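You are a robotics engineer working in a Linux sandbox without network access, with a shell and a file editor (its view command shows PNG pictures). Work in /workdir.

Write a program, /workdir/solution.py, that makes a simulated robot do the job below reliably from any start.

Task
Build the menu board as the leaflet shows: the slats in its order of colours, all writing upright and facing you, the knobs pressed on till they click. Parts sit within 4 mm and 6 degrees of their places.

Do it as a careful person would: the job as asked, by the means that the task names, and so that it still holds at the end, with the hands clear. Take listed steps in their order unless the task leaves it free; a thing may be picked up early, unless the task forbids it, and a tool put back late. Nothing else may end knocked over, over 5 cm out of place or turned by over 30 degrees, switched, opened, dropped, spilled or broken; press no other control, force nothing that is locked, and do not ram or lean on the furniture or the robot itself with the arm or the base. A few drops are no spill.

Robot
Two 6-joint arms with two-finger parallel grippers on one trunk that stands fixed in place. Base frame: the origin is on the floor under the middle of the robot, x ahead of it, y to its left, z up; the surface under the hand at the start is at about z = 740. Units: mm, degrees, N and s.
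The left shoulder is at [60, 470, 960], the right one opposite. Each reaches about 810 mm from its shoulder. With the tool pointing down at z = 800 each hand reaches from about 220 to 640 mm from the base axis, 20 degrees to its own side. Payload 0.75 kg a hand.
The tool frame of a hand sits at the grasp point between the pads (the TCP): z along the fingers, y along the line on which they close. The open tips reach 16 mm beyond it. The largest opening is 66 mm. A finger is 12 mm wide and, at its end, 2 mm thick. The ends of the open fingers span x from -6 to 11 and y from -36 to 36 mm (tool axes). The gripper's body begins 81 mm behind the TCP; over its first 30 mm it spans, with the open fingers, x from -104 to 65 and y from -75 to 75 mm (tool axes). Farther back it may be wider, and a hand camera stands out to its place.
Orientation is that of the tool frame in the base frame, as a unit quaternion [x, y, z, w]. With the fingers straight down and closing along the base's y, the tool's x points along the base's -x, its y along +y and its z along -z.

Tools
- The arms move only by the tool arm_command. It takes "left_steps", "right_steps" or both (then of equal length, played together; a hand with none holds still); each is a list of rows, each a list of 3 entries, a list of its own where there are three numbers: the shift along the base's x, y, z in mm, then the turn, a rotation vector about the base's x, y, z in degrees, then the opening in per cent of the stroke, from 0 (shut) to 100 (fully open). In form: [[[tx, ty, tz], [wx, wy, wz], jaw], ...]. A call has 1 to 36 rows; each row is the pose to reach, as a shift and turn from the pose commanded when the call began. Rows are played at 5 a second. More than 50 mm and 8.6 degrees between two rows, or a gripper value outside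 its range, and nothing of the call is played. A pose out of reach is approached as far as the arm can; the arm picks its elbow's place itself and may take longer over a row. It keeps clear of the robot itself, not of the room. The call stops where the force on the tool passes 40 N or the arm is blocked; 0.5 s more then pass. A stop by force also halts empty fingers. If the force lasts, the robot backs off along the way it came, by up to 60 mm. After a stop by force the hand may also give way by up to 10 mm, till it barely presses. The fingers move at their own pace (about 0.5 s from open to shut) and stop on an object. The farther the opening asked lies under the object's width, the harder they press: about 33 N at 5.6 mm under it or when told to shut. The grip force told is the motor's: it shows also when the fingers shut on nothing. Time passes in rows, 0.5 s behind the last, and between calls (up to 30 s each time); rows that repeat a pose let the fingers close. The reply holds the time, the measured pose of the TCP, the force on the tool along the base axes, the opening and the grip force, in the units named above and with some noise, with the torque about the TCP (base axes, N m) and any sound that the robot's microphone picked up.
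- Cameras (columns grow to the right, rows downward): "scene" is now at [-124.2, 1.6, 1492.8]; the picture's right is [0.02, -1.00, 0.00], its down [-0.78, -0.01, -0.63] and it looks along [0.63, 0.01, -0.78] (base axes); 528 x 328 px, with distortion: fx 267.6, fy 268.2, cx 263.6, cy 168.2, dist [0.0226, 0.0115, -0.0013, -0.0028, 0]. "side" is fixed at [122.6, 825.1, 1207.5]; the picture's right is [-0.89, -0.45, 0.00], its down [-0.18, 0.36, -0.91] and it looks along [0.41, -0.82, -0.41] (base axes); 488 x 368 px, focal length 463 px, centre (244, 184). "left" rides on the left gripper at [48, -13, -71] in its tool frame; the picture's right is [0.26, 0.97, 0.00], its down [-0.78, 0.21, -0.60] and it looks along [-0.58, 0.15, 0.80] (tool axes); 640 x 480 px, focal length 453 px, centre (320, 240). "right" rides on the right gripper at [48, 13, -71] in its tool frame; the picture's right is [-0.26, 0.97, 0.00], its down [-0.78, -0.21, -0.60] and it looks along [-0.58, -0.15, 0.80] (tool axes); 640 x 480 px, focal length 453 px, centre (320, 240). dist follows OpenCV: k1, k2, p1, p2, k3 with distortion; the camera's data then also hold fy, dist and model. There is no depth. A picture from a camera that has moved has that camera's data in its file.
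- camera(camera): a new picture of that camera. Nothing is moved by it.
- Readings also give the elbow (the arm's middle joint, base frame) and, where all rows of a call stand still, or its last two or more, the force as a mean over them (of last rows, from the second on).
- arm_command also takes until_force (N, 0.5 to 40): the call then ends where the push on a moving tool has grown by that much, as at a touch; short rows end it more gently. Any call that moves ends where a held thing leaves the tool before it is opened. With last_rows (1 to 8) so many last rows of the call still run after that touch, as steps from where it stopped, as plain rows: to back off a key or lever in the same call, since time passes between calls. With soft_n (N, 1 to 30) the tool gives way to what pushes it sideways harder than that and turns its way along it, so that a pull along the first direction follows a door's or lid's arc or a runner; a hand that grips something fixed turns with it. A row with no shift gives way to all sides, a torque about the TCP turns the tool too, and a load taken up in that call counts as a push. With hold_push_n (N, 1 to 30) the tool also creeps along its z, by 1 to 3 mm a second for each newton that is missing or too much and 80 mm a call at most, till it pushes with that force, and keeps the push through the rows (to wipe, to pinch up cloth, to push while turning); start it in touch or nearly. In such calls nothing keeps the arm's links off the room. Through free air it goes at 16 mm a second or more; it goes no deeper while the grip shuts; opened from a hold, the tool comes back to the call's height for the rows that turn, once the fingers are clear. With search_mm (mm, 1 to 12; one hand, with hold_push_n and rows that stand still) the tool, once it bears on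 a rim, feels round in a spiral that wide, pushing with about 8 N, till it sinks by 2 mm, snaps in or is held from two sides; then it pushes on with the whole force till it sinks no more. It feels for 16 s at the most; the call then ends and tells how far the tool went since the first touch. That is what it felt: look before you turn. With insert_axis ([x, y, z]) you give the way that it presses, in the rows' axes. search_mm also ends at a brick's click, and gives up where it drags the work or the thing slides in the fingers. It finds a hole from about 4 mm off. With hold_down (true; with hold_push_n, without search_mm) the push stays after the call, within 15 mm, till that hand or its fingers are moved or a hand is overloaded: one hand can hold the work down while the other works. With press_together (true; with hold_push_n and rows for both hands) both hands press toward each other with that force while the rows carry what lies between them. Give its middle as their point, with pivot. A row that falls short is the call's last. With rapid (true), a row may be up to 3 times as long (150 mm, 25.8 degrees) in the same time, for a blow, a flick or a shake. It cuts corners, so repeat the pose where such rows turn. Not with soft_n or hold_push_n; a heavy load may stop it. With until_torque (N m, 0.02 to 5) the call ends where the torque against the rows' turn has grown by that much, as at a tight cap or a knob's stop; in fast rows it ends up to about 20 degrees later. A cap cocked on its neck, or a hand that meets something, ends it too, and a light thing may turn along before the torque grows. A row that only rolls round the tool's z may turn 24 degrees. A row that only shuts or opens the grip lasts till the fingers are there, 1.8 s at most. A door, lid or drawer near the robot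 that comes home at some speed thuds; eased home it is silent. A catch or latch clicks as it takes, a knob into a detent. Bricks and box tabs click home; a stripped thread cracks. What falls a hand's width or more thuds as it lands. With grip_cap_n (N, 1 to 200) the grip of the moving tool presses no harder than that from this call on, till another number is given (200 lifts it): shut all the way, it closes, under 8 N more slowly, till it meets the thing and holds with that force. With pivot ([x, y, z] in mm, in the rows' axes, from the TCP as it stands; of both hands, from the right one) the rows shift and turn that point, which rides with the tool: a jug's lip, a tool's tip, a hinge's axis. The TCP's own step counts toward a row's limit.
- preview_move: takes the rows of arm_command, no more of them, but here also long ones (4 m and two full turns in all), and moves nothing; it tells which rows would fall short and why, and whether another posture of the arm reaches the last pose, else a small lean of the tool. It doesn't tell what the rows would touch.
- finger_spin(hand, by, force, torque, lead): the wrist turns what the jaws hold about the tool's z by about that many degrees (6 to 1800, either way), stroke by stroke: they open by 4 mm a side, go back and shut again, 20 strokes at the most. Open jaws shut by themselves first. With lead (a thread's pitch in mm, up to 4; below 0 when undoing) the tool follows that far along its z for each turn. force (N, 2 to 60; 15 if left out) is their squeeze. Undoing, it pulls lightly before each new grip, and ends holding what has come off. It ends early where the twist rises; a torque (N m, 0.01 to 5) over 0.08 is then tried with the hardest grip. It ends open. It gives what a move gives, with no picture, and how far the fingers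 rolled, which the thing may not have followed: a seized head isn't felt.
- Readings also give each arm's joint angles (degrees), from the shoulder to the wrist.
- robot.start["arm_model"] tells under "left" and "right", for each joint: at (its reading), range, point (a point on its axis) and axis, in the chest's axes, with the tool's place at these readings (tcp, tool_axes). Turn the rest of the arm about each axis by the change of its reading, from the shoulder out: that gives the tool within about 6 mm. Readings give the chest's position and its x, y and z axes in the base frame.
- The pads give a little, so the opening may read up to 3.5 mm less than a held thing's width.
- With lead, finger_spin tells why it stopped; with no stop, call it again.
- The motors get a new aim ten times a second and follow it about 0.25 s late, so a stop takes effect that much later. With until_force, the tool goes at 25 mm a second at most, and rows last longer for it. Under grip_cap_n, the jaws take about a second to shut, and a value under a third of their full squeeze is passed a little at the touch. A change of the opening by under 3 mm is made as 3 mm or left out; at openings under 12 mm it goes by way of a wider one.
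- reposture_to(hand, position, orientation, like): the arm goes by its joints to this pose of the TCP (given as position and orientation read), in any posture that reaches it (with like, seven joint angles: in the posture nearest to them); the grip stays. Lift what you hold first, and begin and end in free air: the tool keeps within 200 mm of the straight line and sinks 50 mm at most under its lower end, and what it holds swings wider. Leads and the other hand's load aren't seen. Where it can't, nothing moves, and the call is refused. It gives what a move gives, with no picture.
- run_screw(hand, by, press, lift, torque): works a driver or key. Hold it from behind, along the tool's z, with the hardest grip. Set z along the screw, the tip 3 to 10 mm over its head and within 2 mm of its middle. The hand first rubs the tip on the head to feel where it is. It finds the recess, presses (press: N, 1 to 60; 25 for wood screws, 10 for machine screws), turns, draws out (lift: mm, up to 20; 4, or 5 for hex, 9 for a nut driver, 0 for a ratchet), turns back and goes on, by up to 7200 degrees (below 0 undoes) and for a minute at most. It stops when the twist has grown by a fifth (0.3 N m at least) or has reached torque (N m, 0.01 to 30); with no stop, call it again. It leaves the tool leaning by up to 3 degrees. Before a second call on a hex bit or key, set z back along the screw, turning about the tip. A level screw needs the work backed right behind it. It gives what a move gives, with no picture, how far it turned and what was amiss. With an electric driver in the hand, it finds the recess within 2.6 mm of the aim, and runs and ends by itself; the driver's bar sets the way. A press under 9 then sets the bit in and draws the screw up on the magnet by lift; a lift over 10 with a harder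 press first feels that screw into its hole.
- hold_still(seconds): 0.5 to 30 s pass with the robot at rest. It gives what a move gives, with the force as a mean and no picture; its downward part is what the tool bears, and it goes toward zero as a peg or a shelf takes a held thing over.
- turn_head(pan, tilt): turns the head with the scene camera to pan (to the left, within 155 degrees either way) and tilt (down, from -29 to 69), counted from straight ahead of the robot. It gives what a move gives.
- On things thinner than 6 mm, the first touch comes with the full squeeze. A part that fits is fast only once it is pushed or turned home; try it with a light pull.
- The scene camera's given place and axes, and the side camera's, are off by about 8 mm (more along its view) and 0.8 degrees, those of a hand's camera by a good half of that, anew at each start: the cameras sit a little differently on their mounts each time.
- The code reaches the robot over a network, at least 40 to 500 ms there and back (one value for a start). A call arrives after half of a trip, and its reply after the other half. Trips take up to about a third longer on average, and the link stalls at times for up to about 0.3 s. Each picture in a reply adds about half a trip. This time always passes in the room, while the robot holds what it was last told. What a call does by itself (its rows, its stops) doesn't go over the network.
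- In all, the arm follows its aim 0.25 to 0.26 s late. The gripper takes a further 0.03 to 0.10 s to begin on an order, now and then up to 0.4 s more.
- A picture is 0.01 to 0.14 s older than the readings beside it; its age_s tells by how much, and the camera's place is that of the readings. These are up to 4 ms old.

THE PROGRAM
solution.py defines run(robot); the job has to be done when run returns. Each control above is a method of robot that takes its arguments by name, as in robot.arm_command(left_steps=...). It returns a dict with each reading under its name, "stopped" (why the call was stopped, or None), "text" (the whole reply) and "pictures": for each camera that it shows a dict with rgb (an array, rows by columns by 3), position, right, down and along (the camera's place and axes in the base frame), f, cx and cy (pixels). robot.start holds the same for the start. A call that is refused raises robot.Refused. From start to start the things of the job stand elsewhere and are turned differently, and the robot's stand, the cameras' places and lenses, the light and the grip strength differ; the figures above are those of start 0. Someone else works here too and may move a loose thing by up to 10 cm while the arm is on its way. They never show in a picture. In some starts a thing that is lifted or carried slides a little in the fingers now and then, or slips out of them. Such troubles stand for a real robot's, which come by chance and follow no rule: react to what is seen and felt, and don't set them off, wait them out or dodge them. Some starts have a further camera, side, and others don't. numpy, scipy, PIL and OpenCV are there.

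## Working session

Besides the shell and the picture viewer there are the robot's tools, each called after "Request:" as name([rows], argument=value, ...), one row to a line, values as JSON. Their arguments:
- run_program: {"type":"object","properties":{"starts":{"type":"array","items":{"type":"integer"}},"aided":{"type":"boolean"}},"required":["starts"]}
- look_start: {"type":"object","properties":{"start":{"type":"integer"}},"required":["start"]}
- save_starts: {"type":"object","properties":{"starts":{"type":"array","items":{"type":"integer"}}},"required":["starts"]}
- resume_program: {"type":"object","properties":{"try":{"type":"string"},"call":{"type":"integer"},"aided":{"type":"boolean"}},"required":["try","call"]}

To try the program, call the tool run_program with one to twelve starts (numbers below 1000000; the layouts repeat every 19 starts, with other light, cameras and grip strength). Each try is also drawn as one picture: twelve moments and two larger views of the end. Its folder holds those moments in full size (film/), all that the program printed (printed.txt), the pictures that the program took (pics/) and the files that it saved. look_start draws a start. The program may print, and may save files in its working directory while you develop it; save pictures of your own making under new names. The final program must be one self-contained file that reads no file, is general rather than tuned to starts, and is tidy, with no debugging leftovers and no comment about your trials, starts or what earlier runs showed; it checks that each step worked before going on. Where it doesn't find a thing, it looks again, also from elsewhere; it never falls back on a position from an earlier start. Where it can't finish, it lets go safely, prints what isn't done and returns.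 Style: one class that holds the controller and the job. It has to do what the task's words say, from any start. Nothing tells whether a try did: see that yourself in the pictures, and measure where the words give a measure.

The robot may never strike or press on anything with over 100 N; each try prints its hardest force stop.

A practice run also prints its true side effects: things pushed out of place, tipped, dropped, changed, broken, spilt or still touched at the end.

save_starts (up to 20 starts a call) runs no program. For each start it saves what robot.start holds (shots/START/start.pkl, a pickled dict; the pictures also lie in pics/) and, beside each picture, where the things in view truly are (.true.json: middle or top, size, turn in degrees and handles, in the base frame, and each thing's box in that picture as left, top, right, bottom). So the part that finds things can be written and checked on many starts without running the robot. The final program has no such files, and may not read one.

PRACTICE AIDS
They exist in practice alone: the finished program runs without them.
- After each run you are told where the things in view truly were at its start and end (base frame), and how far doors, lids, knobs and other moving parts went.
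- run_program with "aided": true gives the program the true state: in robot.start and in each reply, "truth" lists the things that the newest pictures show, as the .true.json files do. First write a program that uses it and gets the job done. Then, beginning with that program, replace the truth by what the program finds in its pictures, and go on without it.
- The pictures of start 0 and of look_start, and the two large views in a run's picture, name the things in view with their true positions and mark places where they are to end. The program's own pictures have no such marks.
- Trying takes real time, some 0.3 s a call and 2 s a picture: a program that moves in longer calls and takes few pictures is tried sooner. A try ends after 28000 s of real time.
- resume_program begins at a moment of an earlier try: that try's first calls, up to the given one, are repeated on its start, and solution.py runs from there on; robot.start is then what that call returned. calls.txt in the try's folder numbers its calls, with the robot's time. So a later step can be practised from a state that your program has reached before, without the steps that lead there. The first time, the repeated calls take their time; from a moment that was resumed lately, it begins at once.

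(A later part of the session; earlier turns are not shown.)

```bash
cd /workdir && cp dev/solution_v3.py solution.py && cat dev/harness.py | head -260
```

```text
# ================================================================= development harness
import json, pickle, time, sys, os
LOG = open('log.txt', 'w') if __name__ != 'offline' else sys.stdout
say = print
def print(*a, **k):
    say(*a, **k, file=LOG); LOG.flush()
import types
sys.modules['sol'] = types.ModuleType('sol'); sys.modules['sol'].Record = Record; Record.__module__ = 'sol'
np.set_printoptions(precision=2, suppress=True, linewidth=200)


SPY = [None]; VERBOSE = False
class Spy:
    def __init__(self, robot):
        SPY[0] = self
        self._r = robot; self.start = robot.start; self.Refused = robot.Refused; self.n = 0; self.truth = {}; self.last = robot.start

    def __getattr__(self, name):
        f = getattr(self._r, name)
        def call(**k):
            self.n += 1
            r = f(**k)
            if name != 'camera': self.last = r
            if r.get('truth') is not None and name == 'camera': self.truth = r['truth']
            extra = [l for l in r['text'].split('\n') if not l.startswith(('t:', 'left_', 'right_', 'chest', 'head pan', 'truth')) and l.strip() and 'allow a turn' not in l and 'every row is' not in l and 'stops so far' not in l]
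            if extra and name != 'camera': print('   [%d %s]' % (self.n, name), ' | '.join(extra)[:400])
            return r
        return call


def overlay(m, view, name):
    im = cv2.resize(np.uint8(view.rgb[:, :, ::-1]), None, fx=1 if view.hand else 2, fy=1 if view.hand else 2, interpolation=cv2.INTER_CUBIC)
    k = 1 if view.hand else 2
    things = m.things + view.fingers
    e = m.expected_edges(view, things, m.x)
    if len(e.owner):
        px = project(view, e.points)[0]; off = edge_offsets(view, e, px, np.full(len(px), 3.))
        for p, o in zip(px, off):
            q = ((p + .5) * k - .5) * 16
            cv2.circle(im, (int(q[0]), int(q[1])), 18, (0, 0, 255) if np.isnan(o) else (0, 255, 0) if abs(o) < 1.2 else (255, 0, 255), -1, cv2.LINE_AA, 4)
    cv2.imwrite(name + '.jpg', im)


def from_truth(m, things):
    by = {}
    for t in things: by.setdefault(t['name'], []).append(t)
    T = lambda t: frame(t['centre'], rot(t['yaw'] * DEG * Z))
    flat = spread((3, 3, 0.1), (0.05, 0.05, 1.5))
    m.foot = m.add('foot', None, T(by['menu board foot'][0]), flat); m.rail = m.add('rail', None, T(by['top rail'][0]), flat)
    m.knobs = [m.add('knob', None, T(t), flat) for t in by['post knob']]
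    m.posts = [m.add('post', None, T(t), flat) for t in by['grooved post']]
    m.slats = {(n, c): m.add(n, None, T(t), spread((3, 3, 0.2), (0.7, 0.1, 1.5)), c) for n in ('dish', 'price') for t, c in zip(by[n + ' slat'], (YELLOW, BLUE, RED, GREEN))}
    for n, k in (('dish rack', 'dish slat'), ('price rack', 'price slat'), ('post rack', 'grooved post')):
        c = np.mean([t['centre'] for t in by[k]], 0); c[2] = 740
        m.add(n, None, frame(c, rot(by[k][0]['yaw'] * DEG * Z)), flat)


def show(T):
    return '%s yaw %.1f tilt %.1f' % (T[:3, 3].round(1), heading(T) / DEG, np.arccos(np.clip(T[2, 2], -1, 1)) / DEG)



def checkpoint(m, name):
    d = {k: v for k, v in vars(m).items() if k != 'robot'}
    d['reading'] = {k: v for k, v in d['reading'].items() if k != 'pictures'}
    pickle.dump((m.robot.n, d), open('ck_%s.pkl' % name, 'wb'))


def restore(r, path, cls=None):
    m = (cls or MenuBoard).__new__(cls or MenuBoard); r.n, d = pickle.load(open('/workdir/runs/' + path, 'rb')); vars(m).update(d); m.robot = r
    if not hasattr(m, 'fitted'): m.fitted = []; m.heard = ''; m.front = min(apply(m.where(t), corners_of(t.solids))[:, 0].min() for t in m.things)
    if not hasattr(m, 'parts'):
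        m.parts = [*m.posts, *m.slats, m.rail, *m.knobs]
        for t in set(m.things + m.parts): t.fallen = False; t.read = True; t.solids = shape(t.kind, t.paint)
    if not hasattr(m, 'tried'): m.tried = collections.defaultdict(list)
    if not hasattr(m, 'shifted'): m.shifted = collections.Counter()
    if not hasattr(m, 'pressed'):
        m.pressed = {}; m.setbacks = 0
        for h in m.hands: h.plan = None
    return m


def corners(m, t):
    p = np.vstack([b.points for b in t.solids]); return apply(m.where(t), np.array(list(itertools.product(*zip(p.min(0), p.max(0))))))


def look(m, h, tag=''):
    v = m.picture(h); m.study(v); overlay(m, v, 'v%03d%s' % (m.robot.n, tag))
    print('  look', m.robot.n, h.name if h else 'scene', tag, [(t.kind, int(v.matched[t][0]), int(v.matched[t][1])) for t in m.things if v.matched.get(t, (0, 0))[1] > 9 and (not m.saw(v, t) or t.parent)])
    return v


def true_of(m, name, near=None):
    ts = [t for t in m.robot.truth if t['name'] == name]
    if near is not None: ts = sorted(ts, key=lambda t: np.linalg.norm(np.subtract(t['centre'], near)))[:1]
    return [(t['centre'], t['yaw'], t['tilt']) for t in ts]


def calibrate(m, n=6):
    for h in m.hands:
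        T = frame(m.read_pose(h)[:3, 3] + 20 * Z, m.read_pose(h)[:3, :3])
        m.take_reading(m.robot.reposture_to(hand=h.name, position=T[:3, 3].tolist(), orientation=Rotation.from_matrix(T[:3, :3]).as_quat().tolist())); h.command = T
        v = m.picture(h); m.match(v, [h.tool])
    for h in m.hands: m.travel(h, PARKED, 40)
    for h in m.hands:
        seen = []
        near = [t for t in m.things if t.kind in (('dish rack', 'foot', 'rail') if h is m.left else ('price rack', 'post rack', 'foot'))]
        for i in range(n):
            Q = m.viewpoints(h, corners(m, near[i % 3]), 330 if i < 3 else 250, 50 if i < 3 else 30, seen, 45)
            m.travel(h, Q[0], 45 if i < 3 else 25); seen.append(Q[0])
            v = m.picture(h)
            if i < 2: m.match(v, [h.tool])
            m.study(v)
        m.travel(h, PARKED)


NAMES={'foot':'menu board foot','rail':'top rail','knob':'post knob','post':'grooved post','dish':'dish slat','price':'price slat'}
def truth(m, t):
    T = m.where(t); c = [x for x in m.robot.truth if x['name'] == NAMES.get(t.kind)]
    if not c: return '(no truth)'
    c = min(c, key=lambda x: np.linalg.norm(x['centre'] - T[:3, 3])); return 'true %s yaw %.0f tilt %.0f' % (np.array(c['centre']), c['yaw'], c['tilt'])
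def wrap_method(name):
    def deco(f):
        old = getattr(MenuBoard, name); setattr(MenuBoard, name, lambda m, *a, **k: f(old, m, *a, **k))
    return deco
def instrument():
    @wrap_method('study')
    def _(old, m, v):
        old(m, v)
        if not hasattr(v, 'done'): v.done = 1
        overlay(m, v, 'v%04d' % m.robot.n)
        bad = ' '.join('!%s:%d/%d' % (t.kind, *v.matched[t][:2]) for t in m.things if v.matched.get(t, (0, 0))[1] > 14 and not m.saw(v, t))
        if bad: print('    look', m.robot.n, v.hand.name if v.hand else 'scene', bad)
        return v
    @wrap_method('feel_way')
    def _(old, m, h, goal, entry, aside):
        n = m.robot.n; ok = old(m, h, goal, entry, aside); b = frame(BOTTOM[h.load.kind] * Z)
        print('   feel', m.robot.n, ok, 'steps', m.robot.n - n, aside, (inv(goal @ b) @ m.where(h.load) @ b)[:3, 3] - (0, 0, entry), m.reading[h.name + '_ft_force']); return ok
    @wrap_method('check_load')
    def _(old, m, h):
        t = h.load; a = inv(m.where(h.tool)) @ m.where(t); v = old(m, h); d = frame(np.negative(PADS)) @ inv(m.where(h.tool)) @ m.where(t) @ inv(a) @ frame(PADS)
        if np.linalg.norm(d[:3, 3]) > 1.5 or np.linalg.norm(rotvec(d[:3, :3])) > 2 * DEG: print('   SLID', m.robot.n, t.kind, d[:3, 3], rotvec(d[:3, :3]) / DEG, 'gap', h.gap)
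        if not m.saw(v, t): print('   UNSEEN', m.robot.n, t.kind, v.hand.name, v.matched.get(t))
        if len(h.plan.eyes) > 1: T = inv(m.where(h.plan.base) @ h.plan.place) @ m.where(t); print('      watched', m.robot.n, t.kind, v.matched.get(t), T[:3, 3] - h.plan.entry * Z, rotvec(T[:3, :3]) / DEG)
        return v
    def step(old, m, p):
        t = p.thing if isinstance(p, Record) else m.foot
        print('DRAG' if t is m.foot else 'FIT' if p.base is m.foot else 'ASIDE', t.kind, 'call', m.robot.n, 't %.0f' % m.reading['t'], *((p.hand.name, 'cost %.0f low %.0f' % (p.cost, p.low), 'grip', show(p.grip)) if hasattr(p, 'hand') else ()))
        try: old(m, p)
        finally: print('   est', show(m.where(t)), truth(m, t), '| foot', show(m.where(m.foot)), truth(m, m.foot))
    @wrap_method('inch')
    def _(old, m, h, point, shift, yaw=0.):
        local = apply(inv(m.where(h.tool)), [point]); q = h.q; c = inverse(inv(h.shoulder) @ h.command[None])[0]; old(m, h, point, shift, yaw)
        p = h.plan; rim = (m.where(p.base) @ p.place @ frame(BOTTOM[p.thing.kind] * Z))[:3, 3] + p.entry * Z
        print('      inch', h.name, p.thing.kind, 'at', point - rim, 'want', np.array(shift), 'got', apply(m.where(h.tool), local)[0] - point, 'dcmd', (inverse(inv(h.shoulder) @ h.command[None])[0] - c) / DEG, 'dq', (h.q - q) / DEG, 'lag', (c - q) / DEG, 'f', m.reading[h.name + '_ft_force'])
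    for name in ('carry', 'drag'): wrap_method(name)(step)
    @wrap_method('fetch')
    def _(old, m, p):
        print('FETCH call', m.robot.n, p.hand.name, p.shift, show(p.grip), 'skew %.0f' % (np.arcsin(p.grip[2, 1]) / DEG))
        try: old(m, p)
        finally: print('   est', show(m.where(m.rail)), truth(m, m.rail))
    @wrap_method('rake')
    def _(old, m, p):
        print('RAKE call', m.robot.n, p.hand.name, p.shift, show(m.where(p.thing) @ p.tool), 'from', show(m.where(p.thing))); old(m, p)
    @wrap_method('watch')
    def _(old, m, h):
        p = h.plan; n = m.robot.n; a = inv(m.where(p.base)) @ m.where(p.thing); old(m, h); b = inv(m.where(p.base)) @ m.where(p.thing)
        print('   WATCH', n, m.robot.n, p.thing.kind, len(p.eyes), 'moved', (b - a)[:3, 3], rotvec(b[:3, :3] @ a[:3, :3].T) / DEG)
    @wrap_method('close_on')
    def _(old, m, h, t, grip, width, opening):
        try: old(m, h, t, grip, width, opening)
        finally: print('   CLOSE', m.robot.n, h.name, t.kind, 'gap', h.gap, 'width %.1f' % width, 'tips', apply(inv(m.where(t)) @ m.where(h.tool), [TIPS])[0], 'skew %.0f' % (np.arcsin(grip[2, 1]) / DEG), 'f', m.reading[h.name + '_ft_force'])
    @wrap_method('press')
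    def _(old, m, t):
        print('PRESS call', m.robot.n); return old(m, t)
    @wrap_method('advance')
    def _(old, m):
        checkpoint(m, '%04d' % m.robot.n); return old(m)
    @wrap_method('recover')
    def _(old, m):
        checkpoint(m, '%04dr' % m.robot.n); print('RECOVER call', m.robot.n); old(m)
    global print
    plain = print
    def print(*a, **k):
        plain(*a, **k)
        if a and str(a[0]) == 'Trouble:': say('@%d' % SPY[0].n, str(a[1]).replace('; the commanded pose is now the measured one', '')[:110])
def report(m):
    say('END fitted', len(m.fitted), 'pressed', list(m.pressed.values()), 'calls', m.robot.n); checkpoint(m, 'end'); m.robot.camera(camera='scene')
def drops(which, seed=0):
    """Lets go of parts on their way to the foot: which(m, thing) says whether."""
    rng = np.random.default_rng(seed)
    @wrap_method('travel')
    def _(old, m, h, goal, margin=22):
        t = h.load
        if not hasattr(m, 'dropped'): m.dropped = []
        if t and margin == 15 and h.plan.base is m.foot and t not in m.dropped and which(m, t):
            m.dropped.append(t); path = m.route(h, goal, margin); path = path[(len(path) - 1) % 3::3]; k = rng.integers(1, len(path) + 1)
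            m.follow(h, path[:k]); say('@%d DROP %s at %s' % (m.robot.n, t.kind, m.where(t)[:3, 3].round()))
            m.set_gap(h, h.gap + 12); m.set_gap(h, 0); raise Failed('dropped on purpose')
        return old(m, h, goal, margin)
    @wrap_method('adopt')
    def _(old, m, t, *a):
        old(m, t, *a); T = m.where(t)
        print('ADOPT call', m.robot.n, t.kind, show(T), 'up', T[2, :3], 'on', t.parent and t.parent.kind, truth(m, t))


class Enough(BaseException): pass
def cap(n):
    @wrap_method('take_reading')
    def _(old, m, r):
        old(m, r)
        if m.robot.n > n: raise Enough()
def early_drops(which, seed=0):
    """Lets go of parts just after they have been lifted."""
    rng = np.random.default_rng(seed)
    @wrap_method('rise')
    def _(old, m, h, height, up=Z):
        t = h.load
        if not hasattr(m, 'dropped'): m.dropped = []
        if t and height == 45 and h.plan.base is m.foot and t not in m.dropped and which(m, t):
            m.dropped.append(t); old(m, h, 38); m.glide(h, frame((*rng.normal(0, 4, 2), 5)) @ m.where(h.tool), learn=False)
            say('@%d DROP %s at %s' % (m.robot.n, t.kind, m.where(t)[:3, 3].round()))
            m.set_gap(h, h.gap + 8); m.set_gap(h, 0); raise Failed('dropped on purpose')
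        return old(m, h, height, up)
```

```bash
cd /workdir && grep -n "" runs/055_start93/log.txt | awk -F: '{print}' | sed -n 1,170p | cut -c1-220
```

```text
1:GUESS leaflet [0.67 0.46 0.43 0.36] [ 768. -124.] -82
2:GUESS dish rack [0.76 0.46 0.42 0.42] [448. 324.] -112
3:GUESS post rack [0.71 0.51 0.47 0.39] [ 432. -308.] -100
4:GUESS price rack [0.67 0.44 0.42 0.32] [ 418. -202.] -87
5:GUESS foot [0.82 0.57 0.57 0.57] [536.  12.] -90
6:GUESS rail [0.85 0.69 0.68 0.6 ] [330.  40.] -90
7:GUESS knob [1.   0.97 0.94 0.81] [ 546. -422.] -94
8:GUESS knob [0.97 0.94 0.81 0.8 ] [414.   6.] -94
9:GUESS knob [0.94 0.81 0.8  0.77] [412. -58.] -94
10:COLOURS (2, 4, 1, 3) 2.0
11:    look 15 left !knob:2/19
12:COLOURS (3, 4, 2, 1) 0.0
13:ORDER (4, 3, 2, 1) 0.0
14:COLOURS (4, 3, 2, 1) 0.0
15:ORDER (1, 2, 3, 4) 1.18
16:COLOURS (4, 3, 2, 1) 0.0
17:COLOURS (3, 1, 4, 2) 0.0
18:COLOURS (3, 1, 4, 2) 2.0
19:    look 41 right !price rack:15/29
20:    look 50 right !leaflet:40/47
21:    look 58 scene !dish:13/30 !dish:16/28 !dish:11/27 !price:7/15 !price:1/15
22:  way 23 [347.32  15.9  270.  ] strokes 2 ['rail', 'knob', 'knob'] ['rail', 'knob']
23:ASIDE rail call 58 t 119 left cost 40 low 9 grip [13.8  0.  12.4] yaw -0.0 tilt 170.0
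24:   CLOSE 68 left rail gap 27.2 width 28.0 tips [13.19  0.98 -6.31] skew 0 f [-3.4, 5.5, 1.6]
25:    look 71 left !rail:98/197
26:    look 71 left !rail:96/200
27:    look 71 left !rail:102/202
28:   UNSEEN 71 rail left (np.float64(98.0), np.int64(197), np.False_)
29:   SLID 74 rail [-0.05  1.54 -2.49] [ 0.26  1.3  -0.15] gap 27.2
30:   est [454.7 482.1 753. ] yaw 179.4 tilt 0.0 true [447. 472. 753.] yaw 180 tilt 0 | foot [525.7   2.3 755.1] yaw 91.0 tilt 0.0 true [524.   3. 755.] yaw 91 tilt 0
31:    look 81 scene !dish:12/30 !dish:13/28 !dish:11/27 !price:7/15 !price:1/15
32:  way 23 [347.14  18.42 270.  ] strokes 2 ['knob', 'knob'] ['knob', 'knob']
33:ASIDE knob call 81 t 166 right cost 5 low 9 grip [ 3.  0. 13.] yaw 180.0 tilt 180.0
34:   CLOSE 92 right knob gap 21.0 width 22.0 tips [ 0.3   0.03 -5.18] skew 0 f [0.5, -1.1, 5.8]
35:   est [ 455.2 -420.9  753. ] yaw -95.1 tilt 0.0 true [ 458. -420.  753.] yaw 51 tilt 0 | foot [525.8   3.8 755.1] yaw 90.9 tilt 0.0 true [524.   3. 755.] yaw 91 tilt 0
36:    look 105 scene !dish:15/30 !dish:15/28 !dish:12/27 !price:6/15 !price:1/15
37:  way 35 [321.09  22.84 270.  ] strokes 2 [] []
38:DRAG foot call 105 t 224
39:   CLOSE 116 left foot gap 0.0 width 19.3 tips [140.73  -2.59  21.72] skew 0 f [-10.8, 7.5, 20.4]
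40:   est [524.9   6.3 755.1] yaw 90.7 tilt 0.0 true [524.   3. 755.] yaw 91 tilt 0 | foot [524.9   6.3 755.1] yaw 90.7 tilt 0.0 true [524.   3. 755.] yaw 91 tilt 0
41:Trouble: the fingers missed the foot
42:RECOVER call 116
43:    look 122 scene !dish:16/30 !dish:14/28 !dish:12/27 !price:7/15 !price:1/15
44:    look 123 scene !dish:14/28 !dish:12/27 !price:6/15 !price:1/15
45:  way 32 [335.93  19.94 270.  ] strokes 2 [] []
46:DRAG foot call 123 t 271
47:   CLOSE 133 left foot gap 19.3 width 19.3 tips [141.3   -3.68  11.79] skew 0 f [-5.4, 6.0, 6.4]
48:   drag [481.1   44.08 120.  ] [478.7  36.6 755. ] yaw 118.2 tilt 0.0 [4.8, -5.4, -1.4]
49:   drag [414.61  86.79 135.  ] [415.7  85.5 755.2] yaw 134.0 tilt 0.1 [4.5, -5.4, -3.8]
50:   drag [446.08  44.71 165.  ] [443.2  41.3 755.3] yaw 163.4 tilt 0.2 [-5.6, 4.5, 0.1]
51:   drag [427.55 109.2  135.  ] [429.9 109.8 755.2] yaw 134.5 tilt 0.1 [3.6, -3.3, -0.5]
52:   drag [410.72  46.42 195.  ] [412.4  39.2 755.4] yaw -167.9 tilt 0.3 [-2.2, 6.1, -0.1]
53:   drag [417.22  30.74 210.  ] [421.3  22.4 754.8] yaw -153.1 tilt 0.2 [-3.1, 8.0, -0.5]
54:   drag [419.05  27.75 213.09] [422.4  18.7 756.4] yaw -150.0 tilt 0.6 [-2.7, 5.3, 0.1]
55:   est [420.8  21.  755. ] yaw -150.9 tilt 0.0 true [423.  19. 755.] yaw -150 tilt 0 | foot [420.8  21.  755. ] yaw -150.9 tilt 0.0 true [423.  19. 755.] yaw -150 tilt 0
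56:    look 160 scene !price:7/15 !price:1/15 !rail:9/20
57:  way 11 [342.4   16.89 -90.  ] strokes 2 [] ['knob']
58:ASIDE knob call 160 t 347 right cost 7 low 9 grip [-1.2 -0.3 13.4] yaw 15.0 tilt 170.0
59:   CLOSE 171 right knob gap 21.0 width 22.0 tips [-0.16  0.95 -5.75] skew 0 f [-2.7, -2.0, 2.5]
60:   est [ 457.4 -118.3  753. ] yaw -94.1 tilt 0.0 true [ 459. -117.  753.] yaw 47 tilt 0 | foot [420.   21.5 754.9] yaw -150.6 tilt 0.1 true [423.  19. 755.] yaw -150 tilt 0
61:    look 184 scene !dish:16/30 !dish:15/28 !dish:12/27 !price:6/15 !price:3/15
62:  way 9 [384.76  26.45 -90.  ] strokes 2 [] []
63:DRAG foot call 184 t 388
64:   CLOSE 194 right foot gap 19.3 width 19.3 tips [140.89   0.06   5.76] skew 0 f [-0.6, -3.1, 2.0]
65:   drag [ 430.72    7.41 -135.  ] [431.2   4.1 755.4] yaw -136.6 tilt 0.4 [2.8, 3.7, -4.4]
66:   drag [ 432.02    6.15 -133.41] [434.9   2.8 756. ] yaw -134.3 tilt 0.5 [-2.6, -4.0, -3.0]
67:   est [434.7   3.3 755. ] yaw -134.7 tilt 0.0 true [436.   1. 755.] yaw -134 tilt 0 | foot [434.7   3.3 755. ] yaw -134.7 tilt 0.0 true [436.   1. 755.] yaw -134 tilt 0
68:    look 206 scene !dish:16/30 !dish:12/27 !price:7/15
69:  way 7 [371.43   4.29 -90.  ] strokes 1 [] []
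70:DRAG foot call 206 t 422
71:   CLOSE 217 left foot gap 0.0 width 19.3 tips [-137.11    5.65   21.6 ] skew 0 f [-7.3, 5.1, 13.7]
72:   est [436.4   6.6 755.1] yaw -134.9 tilt 0.1 true [436.   1. 755.] yaw -134 tilt 0 | foot [436.4   6.6 755.1] yaw -134.9 tilt 0.1 true [436.   1. 755.] yaw -134 tilt 0
73:Trouble: the fingers missed the foot
74:RECOVER call 217
75:    look 222 scene !dish:16/30 !dish:15/28 !dish:12/27 !price:6/15 !price:1/15
76:    look 223 scene !dish:15/30 !dish:13/28 !dish:12/27 !price:5/15 !price:2/15
77:  way 7 [373.26   6.68 -90.  ] strokes 1 [] []
78:DRAG foot call 223 t 452
79:   CLOSE 233 left foot gap 0.0 width 19.3 tips [-134.46    4.23   20.86] skew 0 f [-6.4, 4.2, 13.0]
80:   est [436.4   7.  755.1] yaw -135.0 tilt 0.1 true [436.   1. 755.] yaw -134 tilt 0 | foot [436.4   7.  755.1] yaw -135.0 tilt 0.1 true [436.   1. 755.] yaw -134 tilt 0
81:Trouble: the fingers missed the foot
82:RECOVER call 233
83:    look 239 scene !dish:16/30 !dish:15/28 !dish:12/27 !price:6/15 !price:1/15
84:    look 240 scene !dish:16/30 !dish:16/28 !dish:12/27 !price:5/15 !price:1/15
85:  way 7 [373.31   7.12 -90.  ] strokes 1 [] []
86:DRAG foot call 240 t 480
87:   CLOSE 250 left foot gap 19.3 width 19.3 tips [-138.9    -0.44    5.91] skew 0 f [-3.0, 0.9, 4.0]
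88:   drag [373.31   7.12 -90.  ] [381.7  15.3 755.2] yaw -91.2 tilt 0.3 [7.9, -2.8, -0.3]
89:   est [380.  15. 755.] yaw -91.4 tilt 0.0 true [382.   7. 755.] yaw -91 tilt 0 | foot [380.  15. 755.] yaw -91.4 tilt 0.0 true [382.   7. 755.] yaw -91 tilt 0
90:    look 259 scene !dish:17/30 !dish:14/28 !dish:9/23 !price:5/15 !price:2/15
91:  way 1 [380.26  14.65 -91.41] strokes 0 [] []
92:FIT post call 259 t 512 right cost 12 low 0 grip [ 8.7  0.  31.7] yaw 180.0 tilt 140.0
93:   CLOSE 270 right post gap 22.7 width 24.0 tips [-5.46 -0.05 20.92] skew -0 f [0.2, -0.1, 2.6]
94:      inch right post at [0.75 0.16 8.98] want [-0.49 -0.1  -2.2 ] got [-2.63  0.33 -3.81] dcmd [ 0.27 -0.57  0.45  0.31 -0.36 -0.56] dq [ 0.    0.    0.83  1.01 -0.49 -1.39] lag [-0.25 -0.81 -0.09  0.56 -0.23 -0.65] 
95:      inch right post at [-1.89  0.48  5.17] want [ 1.23 -0.31 -2.2 ] got [ 2.21 -1.41 -0.75] dcmd [ 0.    0.    0.43 -0.4  -0.59 -0.11] dq [-0.02  0.01  0.01 -0.5  -0.05 -0.05] lag [ 0.02 -1.38 -0.47 -0.14 -0.1   0.1
96:      inch right post at [ 0.32 -0.92  4.42] want [-0.21  0.6  -0.6 ] got [ 0.07 -0.35 -3.79] dcmd [ 0.    0.    0.19  0.53 -0.3   0.69] dq [ 0.03 -0.07  0.9   0.09 -1.06  0.4 ] lag [ 0.05 -1.39 -0.05 -0.04 -0.64  0.1
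97:      inch right post at [ 0.39 -1.28  0.63] want [-0.26  0.83 -2.2 ] got [-0.61  1.05 -2.43] dcmd [ 0.    0.    0.56  0.56 -0.64 -1.42] dq [-0.01  0.08  0.46  0.62 -0.6  -0.6 ] lag [ 0.01 -1.33 -0.76  0.41  0.11  0.4
98:      inch right post at [-0.21 -0.22 -1.8 ] want [ 0.14  0.14 -2.2 ] got [-0.09 -0.02 -2.06] dcmd [ 0.    0.    0.49  0.33 -0.52 -0.68] dq [-0.01  0.01  0.42  0.39 -0.36 -0.92] lag [ 0.02 -1.4  -0.66  0.34  0.08 -0.4
99:   feel 285 True steps 5 [0. 0.] [ 0.2  -0.29 -3.86] [3.8, 5.1, 0.5]
100:   est [382.7 135.5 843.4] yaw -91.5 tilt 0.2 true [383. 130. 859.] yaw -91 tilt 1 | foot [379.5  11.9 755. ] yaw -91.5 tilt 0.2 true [382.   7. 755.] yaw -91 tilt 0
101:    look 293 scene !dish:15/30 !dish:14/28 !dish:11/27 !price:7/15 !price:1/15
102:FIT post call 293 t 558 right cost 2 low 0 grip [ 1.2  0.  36.4] yaw 180.0 tilt 170.0
103:   CLOSE 303 right post gap 23.0 width 24.0 tips [ 2.07  1.24 19.11] skew -0 f [-1.2, -1.7, 3.3]
104:    look 309 right !rail:13/25
105:    look 312 right !rail:13/25
106:      inch right post at [0.41 0.99 7.83] want [-0.27 -0.64 -2.2 ] got [-2.09 -2.54 -5.79] dcmd [ 0.32 -0.56  0.43 -0.02 -0.4   0.61] dq [ 0.06  0.02  1.07 -0.06 -0.74  0.13] lag [-0.34 -0.88  0.3   0.24 -0.3  -0.14]
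107:      inch right post at [-1.68 -1.55  2.05] want [ 1.09  1.01 -0.6 ] got [-0.18  0.18 -0.31] dcmd [-0.   -0.    0.14 -0.03 -0.43 -0.  ] dq [-0.04  0.01  0.05  0.13 -0.07 -0.09] lag [-0.08 -1.46 -0.34  0.27  0.04  0.
108:      inch right post at [-1.86 -1.37  1.74] want [ 1.21  0.89 -0.6 ] got [ 1.07  0.94 -1.95] dcmd [ 0.   -0.    0.14 -0.36 -0.42  0.01] dq [ 0.   -0.    0.41 -0.01 -0.75 -0.06] lag [-0.03 -1.47 -0.25  0.12 -0.32  0.
109:      inch right post at [-0.79 -0.43 -0.21] want [ 0.52  0.28 -2.2 ] got [ 0.49  0.28 -0.42] dcmd [ 0.   -0.    0.45 -0.01 -0.65 -0.03] dq [-0.01 -0.    0.09 -0.   -0.2  -0.03] lag [-0.03 -1.46 -0.53 -0.23  0.    0.
110:      inch right post at [-0.3  -0.15 -0.63] want [ 0.19  0.1  -2.2 ] got [ 1.02  0.44 -3.05] dcmd [ 0.    0.    0.45  0.01 -0.59 -0.04] dq [ 0.05 -0.01  0.64 -0.14 -0.97  0.17] lag [-0.02 -1.46 -0.17 -0.24 -0.44  0.
111:   feel 318 True steps 5 [0. 0.] [ 0.36 -0.71 -3.67] [2.4, 3.1, -1.0]
112:    look 320 right !rail:13/24
113:   est [378.5 -33.5 842.9] yaw 88.6 tilt 0.2 true [381. -38. 858.] yaw 89 tilt 0 | foot [379.6  11.8 755.1] yaw -91.4 tilt 0.2 true [382.   7. 755.] yaw -91 tilt 0
114:    look 325 right !rail:32/56
115:    look 326 scene !dish:16/30 !dish:15/28 !dish:9/27 !price:7/15 !price:0/15
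116:FIT post call 326 t 599 right cost 3 low 0 grip [ 1.2  0.  36.4] yaw 180.0 tilt 170.0
117:   CLOSE 336 right post gap 23.0 width 24.0 tips [ 1.49 -1.33 17.9 ] skew -0 f [-0.5, -1.0, 4.6]
118:    look 342 right !rail:5/15
119:      inch right post at [-0.36 -0.46  8.18] want [ 0.23  0.3  -2.2 ] got [ 0.15  2.23 -1.67] dcmd [-0.32 -0.58  0.48  0.06 -0.7  -0.13] dq [ 0.01 -0.04  0.46  0.32 -0.87 -0.21] lag [ 0.34 -0.23 -0.51  0.18 -0.04 -0.
120:      inch right post at [-0.21  1.77  6.51] want [ 0.13 -1.15 -2.2 ] got [ 0.   -1.27 -2.81] dcmd [ 0.    0.    0.44 -0.45 -0.48 -0.04] dq [ 0.04  0.04  0.5  -0.21 -0.52 -0.17] lag [ 0.   -0.78 -0.5  -0.08  0.13 -0.
121:      inch right post at [-0.2  0.5  3.7] want [ 0.13 -0.33 -2.2 ] got [ 2.68 -0.23 -0.83] dcmd [ 0.   -0.    0.47 -0.02 -0.61  0.46] dq [-0.02  0.01  0.16 -0.37 -0.54  0.2 ] lag [-0.04 -0.82 -0.55 -0.31  0.18 -0.06]
122:      inch right post at [2.48 0.27 2.87] want [-1.61 -0.18 -0.6 ] got [-3.04 -0.2  -1.19] dcmd [ 0.    0.    0.12  0.51  0.17 -0.46] dq [-0.    0.01  0.21  0.39  0.12 -0.03] lag [-0.02 -0.83 -0.25  0.04  0.1   0.2 ]
123:      inch right post at [-0.56  0.07  1.68] want [ 0.37 -0.05 -2.2 ] got [-0.34 -0.14 -0.51] dcmd [ 0.   -0.    0.48 -0.   -0.79 -0.12] dq [ 0.02 -0.03  0.15 -0.01 -0.13  0.17] lag [-0.02 -0.84 -0.34  0.15  0.16 -0.
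124:      inch right post at [-0.9  -0.07  1.17] want [ 0.59  0.05 -0.6 ] got [ 0.52  0.63 -0.01] dcmd [ 0.    0.    0.13 -0.35 -0.26 -0.15] dq [ 0.    0.03 -0.03  0.02 -0.1  -0.17] lag [-0.03 -0.81 -0.02  0.15 -0.5  -0.
125:      inch right post at [-0.38  0.55  1.16] want [ 0.25 -0.36 -2.2 ] got [ 1.05  1.52 -0.14] dcmd [ 0.    0.    0.47 -0.04 -0.62 -0.11] dq [ 0.04 -0.12  0.28  0.04 -0.61 -0.11] lag [-0.04 -0.84  0.15 -0.22 -0.66 -0.
126:      inch right post at [0.67 2.07 1.02] want [-0.44 -1.35 -0.6 ] got [-0.04  0.14  0.08] dcmd [ 0.    0.    0.09 -0.14  0.2   0.48] dq [ 0.01 -0.22  0.36  0.02 -0.37 -0.03] lag [-0.07 -0.72  0.34 -0.3  -0.67 -0.49]
127:      inch right post at [0.63 2.21 1.1 ] want [-0.41 -1.44 -0.6 ] got [ 0.08  0.23 -0.01] dcmd [ 0.    0.    0.09 -0.15  0.1   0.06] dq [ 0.01 -0.07  0.14  0.01 -0.18 -0.01] lag [-0.09 -0.5   0.07 -0.45 -0.1   0.01]
128:      inch right post at [0.71 2.44 1.09] want [-0.46 -1.58 -0.6 ] got [-0.17 -1.31  0.02] dcmd [-0.    0.    0.09 -0.17  0.13  0.07] dq [ 0.06  0.03 -0.09 -0.3   0.29  0.15] lag [-0.1  -0.42  0.03 -0.62  0.18  0.08]
129:      inch right post at [0.54 1.13 1.11] want [-0.35 -0.73 -0.6 ] got [-0.1  -0.07 -0.  ] dcmd [ 0.   -0.    0.11 -0.05 -0.02  0.04] dq [ 0.   -0.02  0.04  0.   -0.02 -0.  ] lag [-0.16 -0.45  0.21 -0.49  0.02 -0.  ]
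130:      inch right post at [0.44 1.06 1.11] want [-0.29 -0.69 -0.6 ] got [ 0.01 -0.43  0.01] dcmd [ 0.    0.    0.11 -0.06 -0.03  0.04] dq [ 0.04  0.05 -0.1  -0.15  0.16  0.13] lag [-0.16 -0.43  0.28 -0.54  0.02  0.04]
131:   feel 358 False steps 12 [0. 0.] [ 0.69 -0.44  1.12] [3.0, 4.4, 6.4]
132:   SLID 369 post [ 2.44 -0.17  0.07] [ 0.02 -0.6  -0.  ] gap 22.7
133:      watched 369 post (np.float64(48.0), np.int64(72), np.True_) [ 3.77 -2.91 15.09] [-0.12  0.59 -0.56]
134:   WATCH 362 369 post 2 moved [-2.71  1.17 -1.11] [ 0.19 -0.35 -0.41]
135:      inch right post at [-0.27  1.66  7.88] want [ 0.37 -0.58 -2.2 ] got [-0.39 -0.82 -4.46] dcmd [ 0.33  0.66  0.46 -0.38 -0.59  0.  ] dq [-0.05  0.05  0.84  0.08 -0.99 -0.2 ] lag [-0.45 -2.04  0.47  0.24 -0.71 -0.
136:      inch right post at [-0.65  0.84  3.42] want [ 0.62 -0.04 -0.6 ] got [-0.33 -0.19 -0.92] dcmd [ 0.    0.    0.13 -0.08 -0.25  0.04] dq [ 0.01  0.01  0.18 -0.   -0.18  0.07] lag [-0.07 -1.43  0.09 -0.23 -0.31 -0.
137:      inch right post at [-0.99  0.65  2.5 ] want [ 0.84  0.08 -0.6 ] got [ 1.55 -1.15 -1.74] dcmd [-0.   -0.    0.13 -0.09 -0.3  -0.01] dq [-0.   -0.05  0.43 -0.33 -0.6  -0.23] lag [-0.08 -1.43  0.04 -0.31 -0.38 -0.
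138:      inch right post at [ 0.56 -0.5   0.76] want [-0.17  0.83 -2.2 ] got [ 0.65  1.19 -0.14] dcmd [-0.    0.    0.49  0.48 -0.76  0.  ] dq [-0.04  0.01  0.04  0.16 -0.28 -0.05] lag [-0.08 -1.38 -0.26 -0.07 -0.07 -0.
139:      inch right post at [1.21 0.69 0.63] want [-0.59  0.05 -2.2 ] got [-0.52 -0.47 -0.82] dcmd [ 0.   -0.    0.48  0.13 -0.58 -0.01] dq [ 0.   -0.06  0.27  0.02 -0.2  -0.03] lag [-0.04 -1.39  0.19  0.26 -0.55 -0.1 ]
140:      inch right post at [ 0.69  0.23 -0.19] want [-0.25  0.35 -2.2 ] got [-0.39  0.03 -5.79] dcmd [ 0.    0.    0.49  0.13 -0.68 -0.02] dq [ 0.04  0.07  1.12  0.08 -1.54  0.16] lag [-0.04 -1.33  0.4   0.37 -0.93 -0.
141:   feel 376 True steps 6 [0.31 0.77] [ 0.28 -0.29 -5.98] [2.1, 1.7, -0.8]
142:      watched 380 post (np.float64(41.0), np.int64(50), np.True_) [-0.54  0.81 -6.19] [-0.32 -0.18 -0.35]
143:   est [ 377.6 -113.   843.3] yaw 88.7 tilt 0.1 true [ 379. -117.  856.] yaw 89 tilt 0 | foot [380.3  11.  755.4] yaw -91.3 tilt 0.1 true [382.   7. 755.] yaw -91 tilt 0
144:    look 386 right !dish rack:25/44 !rail:29/52
145:    look 387 scene !dish:15/30 !dish:15/28 !dish:7/27 !price:5/15 !price:1/15
146:FIT dish call 387 t 677 left cost 22 low 32 grip [20.3  0.  20.9] yaw 180.0 tilt 165.0
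147:   CLOSE 398 left dish gap 4.8 width 6.0 tips [22.45 -0.28  1.87] skew -0 f [1.1, 0.0, 5.4]
148:    look 401 left !dish:33/120
149:   SLID 401 dish [-2.85  0.29 -8.96] [0.05 2.98 0.01] gap 4.8
150:    look 404 left !dish:82/140
151:   SLID 404 dish [12.02  0.18 -3.28] [-0.04  1.22 -0.25] gap 4.8
152:    look 409 right !dish:31/47 !post:5/56 !rail:23/42
153:    look 411 right !post:4/49 !rail:20/35
154:   SLID 413 dish [-9.75  2.18 10.78] [-0.3  -3.67  1.09] gap 4.8
155:      watched 413 dish (np.float64(47.0), np.int64(55), np.True_) [10.9   3.21  6.15] [ 0.38 -3.53 -1.02]
156:   WATCH 406 413 dish 2 moved [ 11.37   1.93 -11.98] [ 0.31 -3.51 -1.09]
157:      inch left dish at [0.07 0.46 6.47] want [-0.04 -0.3  -2.2 ] got [ 1.13 -1.98 -2.12] dcmd [ 0.11  0.44  1.17 -0.26 -0.78  0.43] dq [-0.06  0.07  0.33 -0.02 -0.99  0.04] lag [-0.22 -1.57 -0.9   0.   -0.27 -0.35] 
158:      inch left dish at [ 1.2  -1.52  4.35] want [-0.78  0.99 -0.6 ] got [-1.28  1.12 -1.03] dcmd [ 0.   -0.    0.09  0.02  0.37 -0.46] dq [ 0.03 -0.05  0.27 -0.12  0.09 -0.25] lag [-0.05 -1.2  -0.07 -0.23 -0.06  0.0
159:      inch left dish at [-0.08 -0.4   3.31] want [ 0.05  0.26 -2.2 ] got [-0.37 -0.3  -1.55] dcmd [ 0.    0.    0.43  0.   -0.65  0.61] dq [-0.06 -0.04  0.38 -0.04 -0.43  0.22] lag [-0.08 -1.14 -0.25 -0.09  0.23 -0.1
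160:      inch left dish at [-0.45 -0.7   1.76] want [ 0.3   0.45 -0.6 ] got [ 1.84  1.79 -1.5 ] dcmd [-0.    0.    0.11  0.29 -0.09  0.01] dq [ 0.03  0.04  0.18  0.57 -0.16  0.14] lag [-0.02 -1.1  -0.2  -0.04  0.01  0.2
161:      inch left dish at [1.38 1.09 0.26] want [-0.9  -0.71 -2.2 ] got [-2.2  -1.45 -1.1 ] dcmd [ 0.   -0.    0.46 -0.51 -0.57  0.1 ] dq [-0.04 -0.05  0.34 -0.63 -0.33 -0.01] lag [-0.05 -1.15 -0.27 -0.32  0.08  0.08] 
162:      inch left dish at [-0.82 -0.37 -0.84] want [ 0.53  0.24 -2.2 ] got [ 0.17  0.49 -5.36] dcmd [ 0.   -0.    0.44  0.26 -0.59  0.11] dq [ 0.05  0.08  0.91 -0.11 -1.08  0.18] lag [-0.02 -1.1  -0.15 -0.21 -0.16  0.1
163:   feel 420 True steps 6 [0. 0.] [-0.25 -0.66 -6.2 ] [3.6, -3.3, 0.6]
164:    look 423 right !rail:14/29
165:      watched 425 dish (np.float64(35.0), np.int64(38), np.True_) [  0.5    0.6  -11.12] [ 0.37 -0.55 -0.06]
166:   est [381.4  50.  786.6] yaw -91.3 tilt 0.1 true [383.  45. 904.] yaw -91 tilt 1 | foot [380.5  10.6 755.6] yaw -91.3 tilt 0.1 true [382.   7. 755.] yaw -91 tilt 0
167:    look 435 scene !post:10/19 !post:8/15 !price:5/15 !price:2/15
168:FIT price call 435 t 751 right cost 36 low 72 grip [ 3.   0.  20.5] yaw 180.0 tilt 180.0
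169:   CLOSE 447 right price gap 4.8 width 6.0 tips [-1.57 -0.01  3.57] skew -0 f [-0.4, -0.3, 3.4]
170:      inch right price at [0.98 1.18 7.98] want [-0.63 -0.77 -2.2 ] got [-1.56 -1.91 -4.93] dcmd [-0.33 -0.56  0.42 -0.   -0.26 -0.09] dq [-0.03  0.05  0.85  0.05 -0.44 -0.21] lag [ 0.33 -0.74  0.33  0.13 -0.26 -0.66
```

```bash
cd /workdir && sed -n 1,200p src/a_geo.py
```

```text
"""Builds the menu board: foot, three posts, four pairs of slats, top rail and three knobs.

The parts' known shapes are fitted to the outlines in the pictures. One Kalman filter holds the parts' places together
with the errors of both arms and of the cameras, so every picture also calibrates the robot. Moves are planned against
these estimates and corrected for the joints' friction. Lengths are in mm, angles in radians unless a name says otherwise.
"""
import collections
import contextlib
import itertools
from types import SimpleNamespace

import cv2
import numpy as np
from scipy.sparse.csgraph import dijkstra
from scipy.spatial import ConvexHull
from scipy.spatial.distance import cdist
from scipy.spatial.transform import Rotation

DEG = np.pi / 180
X, Y, Z = np.eye(3)
TABLE = 740.0
WOOD, YELLOW, BLUE, RED, GREEN, TINTED, DARK, PLAIN = range(8)
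COLOURS = {YELLOW: "yellow", BLUE: "blue", RED: "red", GREEN: "green"}
HOLES = (-124.0, 45.0, 124.0)
SLOTS = (-90.0, -30.0, 30.0, 90.0)
PADS, TIPS = (3.0, 0.0, 10.0), (3.6, 0.0, 17.5)  # the middle of the pads and of the fingertips in the tool frame
STANDS = {"foot": 15, "rail": 13, "knob": 13, "leaflet": 39}
HOVER = collections.defaultdict(lambda: 55, post=85)  # from how high a hand comes down on a thing
BOTTOM = {"post": -93, "dish": -16, "price": -16, "rail": -13, "knob": -13}
BANDS = [[(x, -0.1, z - 0.16 * (x + 213)) for x in range(-228, -197, 3)] for z in (-8.2, 0.8, 9.8, 18.8)]  # the slats in the leaflet's last drawing
RIM = {"post": 15, "dish": 144, "price": 144, "rail": 181, "knob": 181}  # where a part first meets its seat, over the foot's middle


class Record(SimpleNamespace):
    """Named values, compared by identity."""
    __eq__, __hash__ = object.__eq__, object.__hash__


class Failed(Exception):
    """A step did not work."""


# ---------------------------------------------------------------- frames

def rot(vector):
    return Rotation.from_rotvec(vector).as_matrix()


def rotvec(R):
    return Rotation.from_matrix(R).as_rotvec()


def frame(p=(0, 0, 0), R=np.eye(3)):
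    """Homogeneous frame(s); p and R may be stacks."""
    p = np.asarray(p, float)
    T = np.zeros(np.broadcast_shapes(p.shape[:-1], R.shape[:-2]) + (4, 4))
    T[..., :3, :3], T[..., :3, 3], T[..., 3, 3] = R, p, 1
    return T


def turn(axis, angle):
    return frame(R=rot(np.multiply.outer(angle, axis)))


def inv(T):
    R = np.swapaxes(T[..., :3, :3], -1, -2)
    return frame(-(R @ T[..., :3, 3:])[..., 0], R)


def apply(T, points):
    return np.asarray(points, float) @ np.swapaxes(T[..., :3, :3], -1, -2) + T[..., None, :3, 3]


def adjoint(T):
    """Takes a small shift and turn in T's own axes to a twist about the base origin."""
    R = T[:3, :3]
    return np.block([[R, np.cross(T[:3, 3], R.T).T], [np.zeros((3, 3)), R]])


def apart(A, B):
    """Distance and angle between two frames."""
    return np.linalg.norm(A[:3, 3] - B[:3, 3]), np.linalg.norm(rotvec(A[:3, :3] @ B[:3, :3].T))


def level(T):
    """The frame at T with the room's axes."""
    return frame(T[:3, 3])


def between(A, B, share):
    """Frames on the straight way from A to B."""
    share = np.asarray(share, float)[:, None]
    return frame(A[:3, 3] + share * (B - A)[:3, 3], rot(share * rotvec(B[:3, :3] @ A[:3, :3].T)) @ A[:3, :3])


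def heading(T):
    return np.arctan2(T[1, 0], T[0, 0])


def wrap(angle):
    return (angle + np.pi) % (2 * np.pi) - np.pi


def spread(shift, degrees):
    """Standard deviations of a pose along and about its own axes."""
    return np.r_[np.broadcast_to(shift, 3), np.broadcast_to(degrees, 3) * DEG]


# ---------------------------------------------------------------- shapes

def solid(points, paint):
    points = np.array(points, float)
    hull = ConvexHull(points)
    faces = hull.equations
    edges = [(*np.delete(hull.simplices[f], k), f, g) for f, near in enumerate(hull.neighbors)
             for k, g in enumerate(near) if g > f and faces[f, :3] @ faces[g, :3] < 0.99999]
    middle = (points.min(0) + points.max(0)) / 2
    return Record(points=points, faces=faces, triangles=points[hull.simplices], edges=np.array(edges), planes=np.unique(faces.round(6), axis=0),
                  paint=paint, middle=middle, half=points.max(0) - middle, radius=np.linalg.norm(points - middle, axis=1).max())


def box(x, y, z, paint, bevel=0.0):
    corners = np.array(list(itertools.product(x, y, z)), float)
    if bevel:
        inward = np.sign(corners.mean(0) - corners) * bevel
        corners = np.vstack([corners + inward * axes for axes in 1 - np.eye(3)])
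    return solid(corners, paint)


def round_solid(profile, paint, x=0.0):
    angles = np.arange(16) * np.pi / 8
    return solid([(x + r * np.cos(a), r * np.sin(a), z) for r, z in profile for a in angles], paint)


def shape(kind, paint=None):
    """The convex solids of a thing in its own frame: x along its length, z up, the writing towards -y."""
    if kind == "foot":
        return [box((-150, 150), (-45, 45), (-15, 15), WOOD, 1.5)] + [box((x - 6.7, x + 6.7), (-9.5, 9.5), (15, 15.05), DARK) for x in HOLES]
    if kind == "rail":
        return [box((-140, 140), (-14, 14), (-13, 13), WOOD, 0.4)] + [round_solid([(5.2, 13), (5.2, 13.05)], DARK, x) for x in HOLES]
    if kind == "post":
        cheek = ((12, -73), (12, 55.8), (5.5, 55.8), (3.75, 49.8), (3.75, -73))
        return [solid([(x, side * y, z) for x in (-12, 12) for y, z in cheek], WOOD) for side in (-1, 1)] + [
            box((-5.5, 5.5), (-3.75, 3.75), (-73, 55.8), WOOD), round_solid([(4, 55.8), (4, 91), (2.5, 93)], WOOD),
            box((-6, 6), (-9, 9), (-93, -73), WOOD)]
    if kind == "knob":
        return [round_solid([(10.35, -13), (10.35, -2.7)], DARK), round_solid([(10.35, -2.7), (11.25, 3.2), (9.4, 10), (3, 12.6)], DARK)]
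    if kind in ("dish", "price"):
        half = 77.5 if kind == "dish" else 32.5
        return [box((-half, half), (-3, 3), (-16, 16), paint)]
    if kind == "leaflet":
        drawings = (itertools.product((-90.7, 90.7), (-27.8, 27.8)), ((-242.3, 35.5), (-160.3, 23.8), (-162.7, -17.2), (-241.7, -7.2)),
                    ((-250, -19.8), (-249.7, -12.8), (-242, -6.5), (-154, -16.8), (-154.3, -24.5), (-164.7, -34.5)))
        return [box((-314, 106), (0, 120), (-45.5, 251.5), PLAIN)] + [solid([(x, y, z) for x, z in corners for y in (-0.05, 0)], WOOD) for corners in drawings]
    if kind == "post rack":
        return [box((-28, 28), (-110, 110), (0, 26), WOOD)]
    width = (-54.2, 54.2) if kind == "dish rack" else (-22.5, 22.5)
    return [box(width, (-115, 115), (0, 5), paint)] + [box(width, (y - 11.65, y + 11.65), (5, 15.2), paint) for y in SLOTS]


def points_of(solids):
    return np.vstack([body.points for body in solids])


def corners_of(solids):
    points = points_of(solids)
    return np.array(list(itertools.product(*zip(points.min(0), points.max(0)))))


def skin(solids, count):
    """About so many points that are spread evenly over the outside of a thing, and their normals."""
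    triangles, normals = np.vstack([body.triangles for body in solids]), np.vstack([body.faces[:, :3] for body in solids])
    areas = np.linalg.norm(np.cross(triangles[:, 1] - triangles[:, 0], triangles[:, 2] - triangles[:, 0]), axis=1).cumsum()
    k = np.searchsorted(areas, (np.arange(count) + 0.5) / count * areas[-1])
    shares = np.diff(np.sort(np.outer(np.arange(count), (0.7549, 0.5698)) % 1), prepend=0, append=1)
    points, normals = np.einsum("nk,nkc->nc", shares, triangles[k]), normals[k]
    inner = np.any([((points + 8 * normals) @ body.planes[:, :3].T + body.planes[:, 3] < 0).all(1) for body in solids], axis=0)
    return points[~inner], normals[~inner]


def misfit(solids, A, B):
    """How far a thing at A is from filling the room that it does at B."""
    return cdist(apply(A, points_of(solids)), apply(B, points_of(solids))).min(1).max()


def settled(solids, T):
    """The frame of a thing at T once its lowest side lies on the table."""
    up = T[:3, np.abs(T[2, :3]).argmax()]
    R = rot(np.cross(up, Z) * np.sign(up[2]) / np.sinc(np.arccos(min(abs(up[2]), 1)) / np.pi)) @ T[:3, :3]
    return frame((*T[:2, 3], TABLE - (points_of(solids) @ R[2]).min()), R)


def standing(kind):
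    """A thing's frame when it stands on a spot of the table."""
    return frame(STANDS.get(kind, 0) * Z) @ turn(X, -30 * DEG * (kind == "leaflet"))


def fan(point, turns, leans):
    """Frames at a point that look down, turned about the vertical and leant about their y (degrees)."""
    return np.array([frame(point, rot(a * DEG * Z) @ rot((180 + lean) * DEG * Y)) for a in turns for lean in leans])
```

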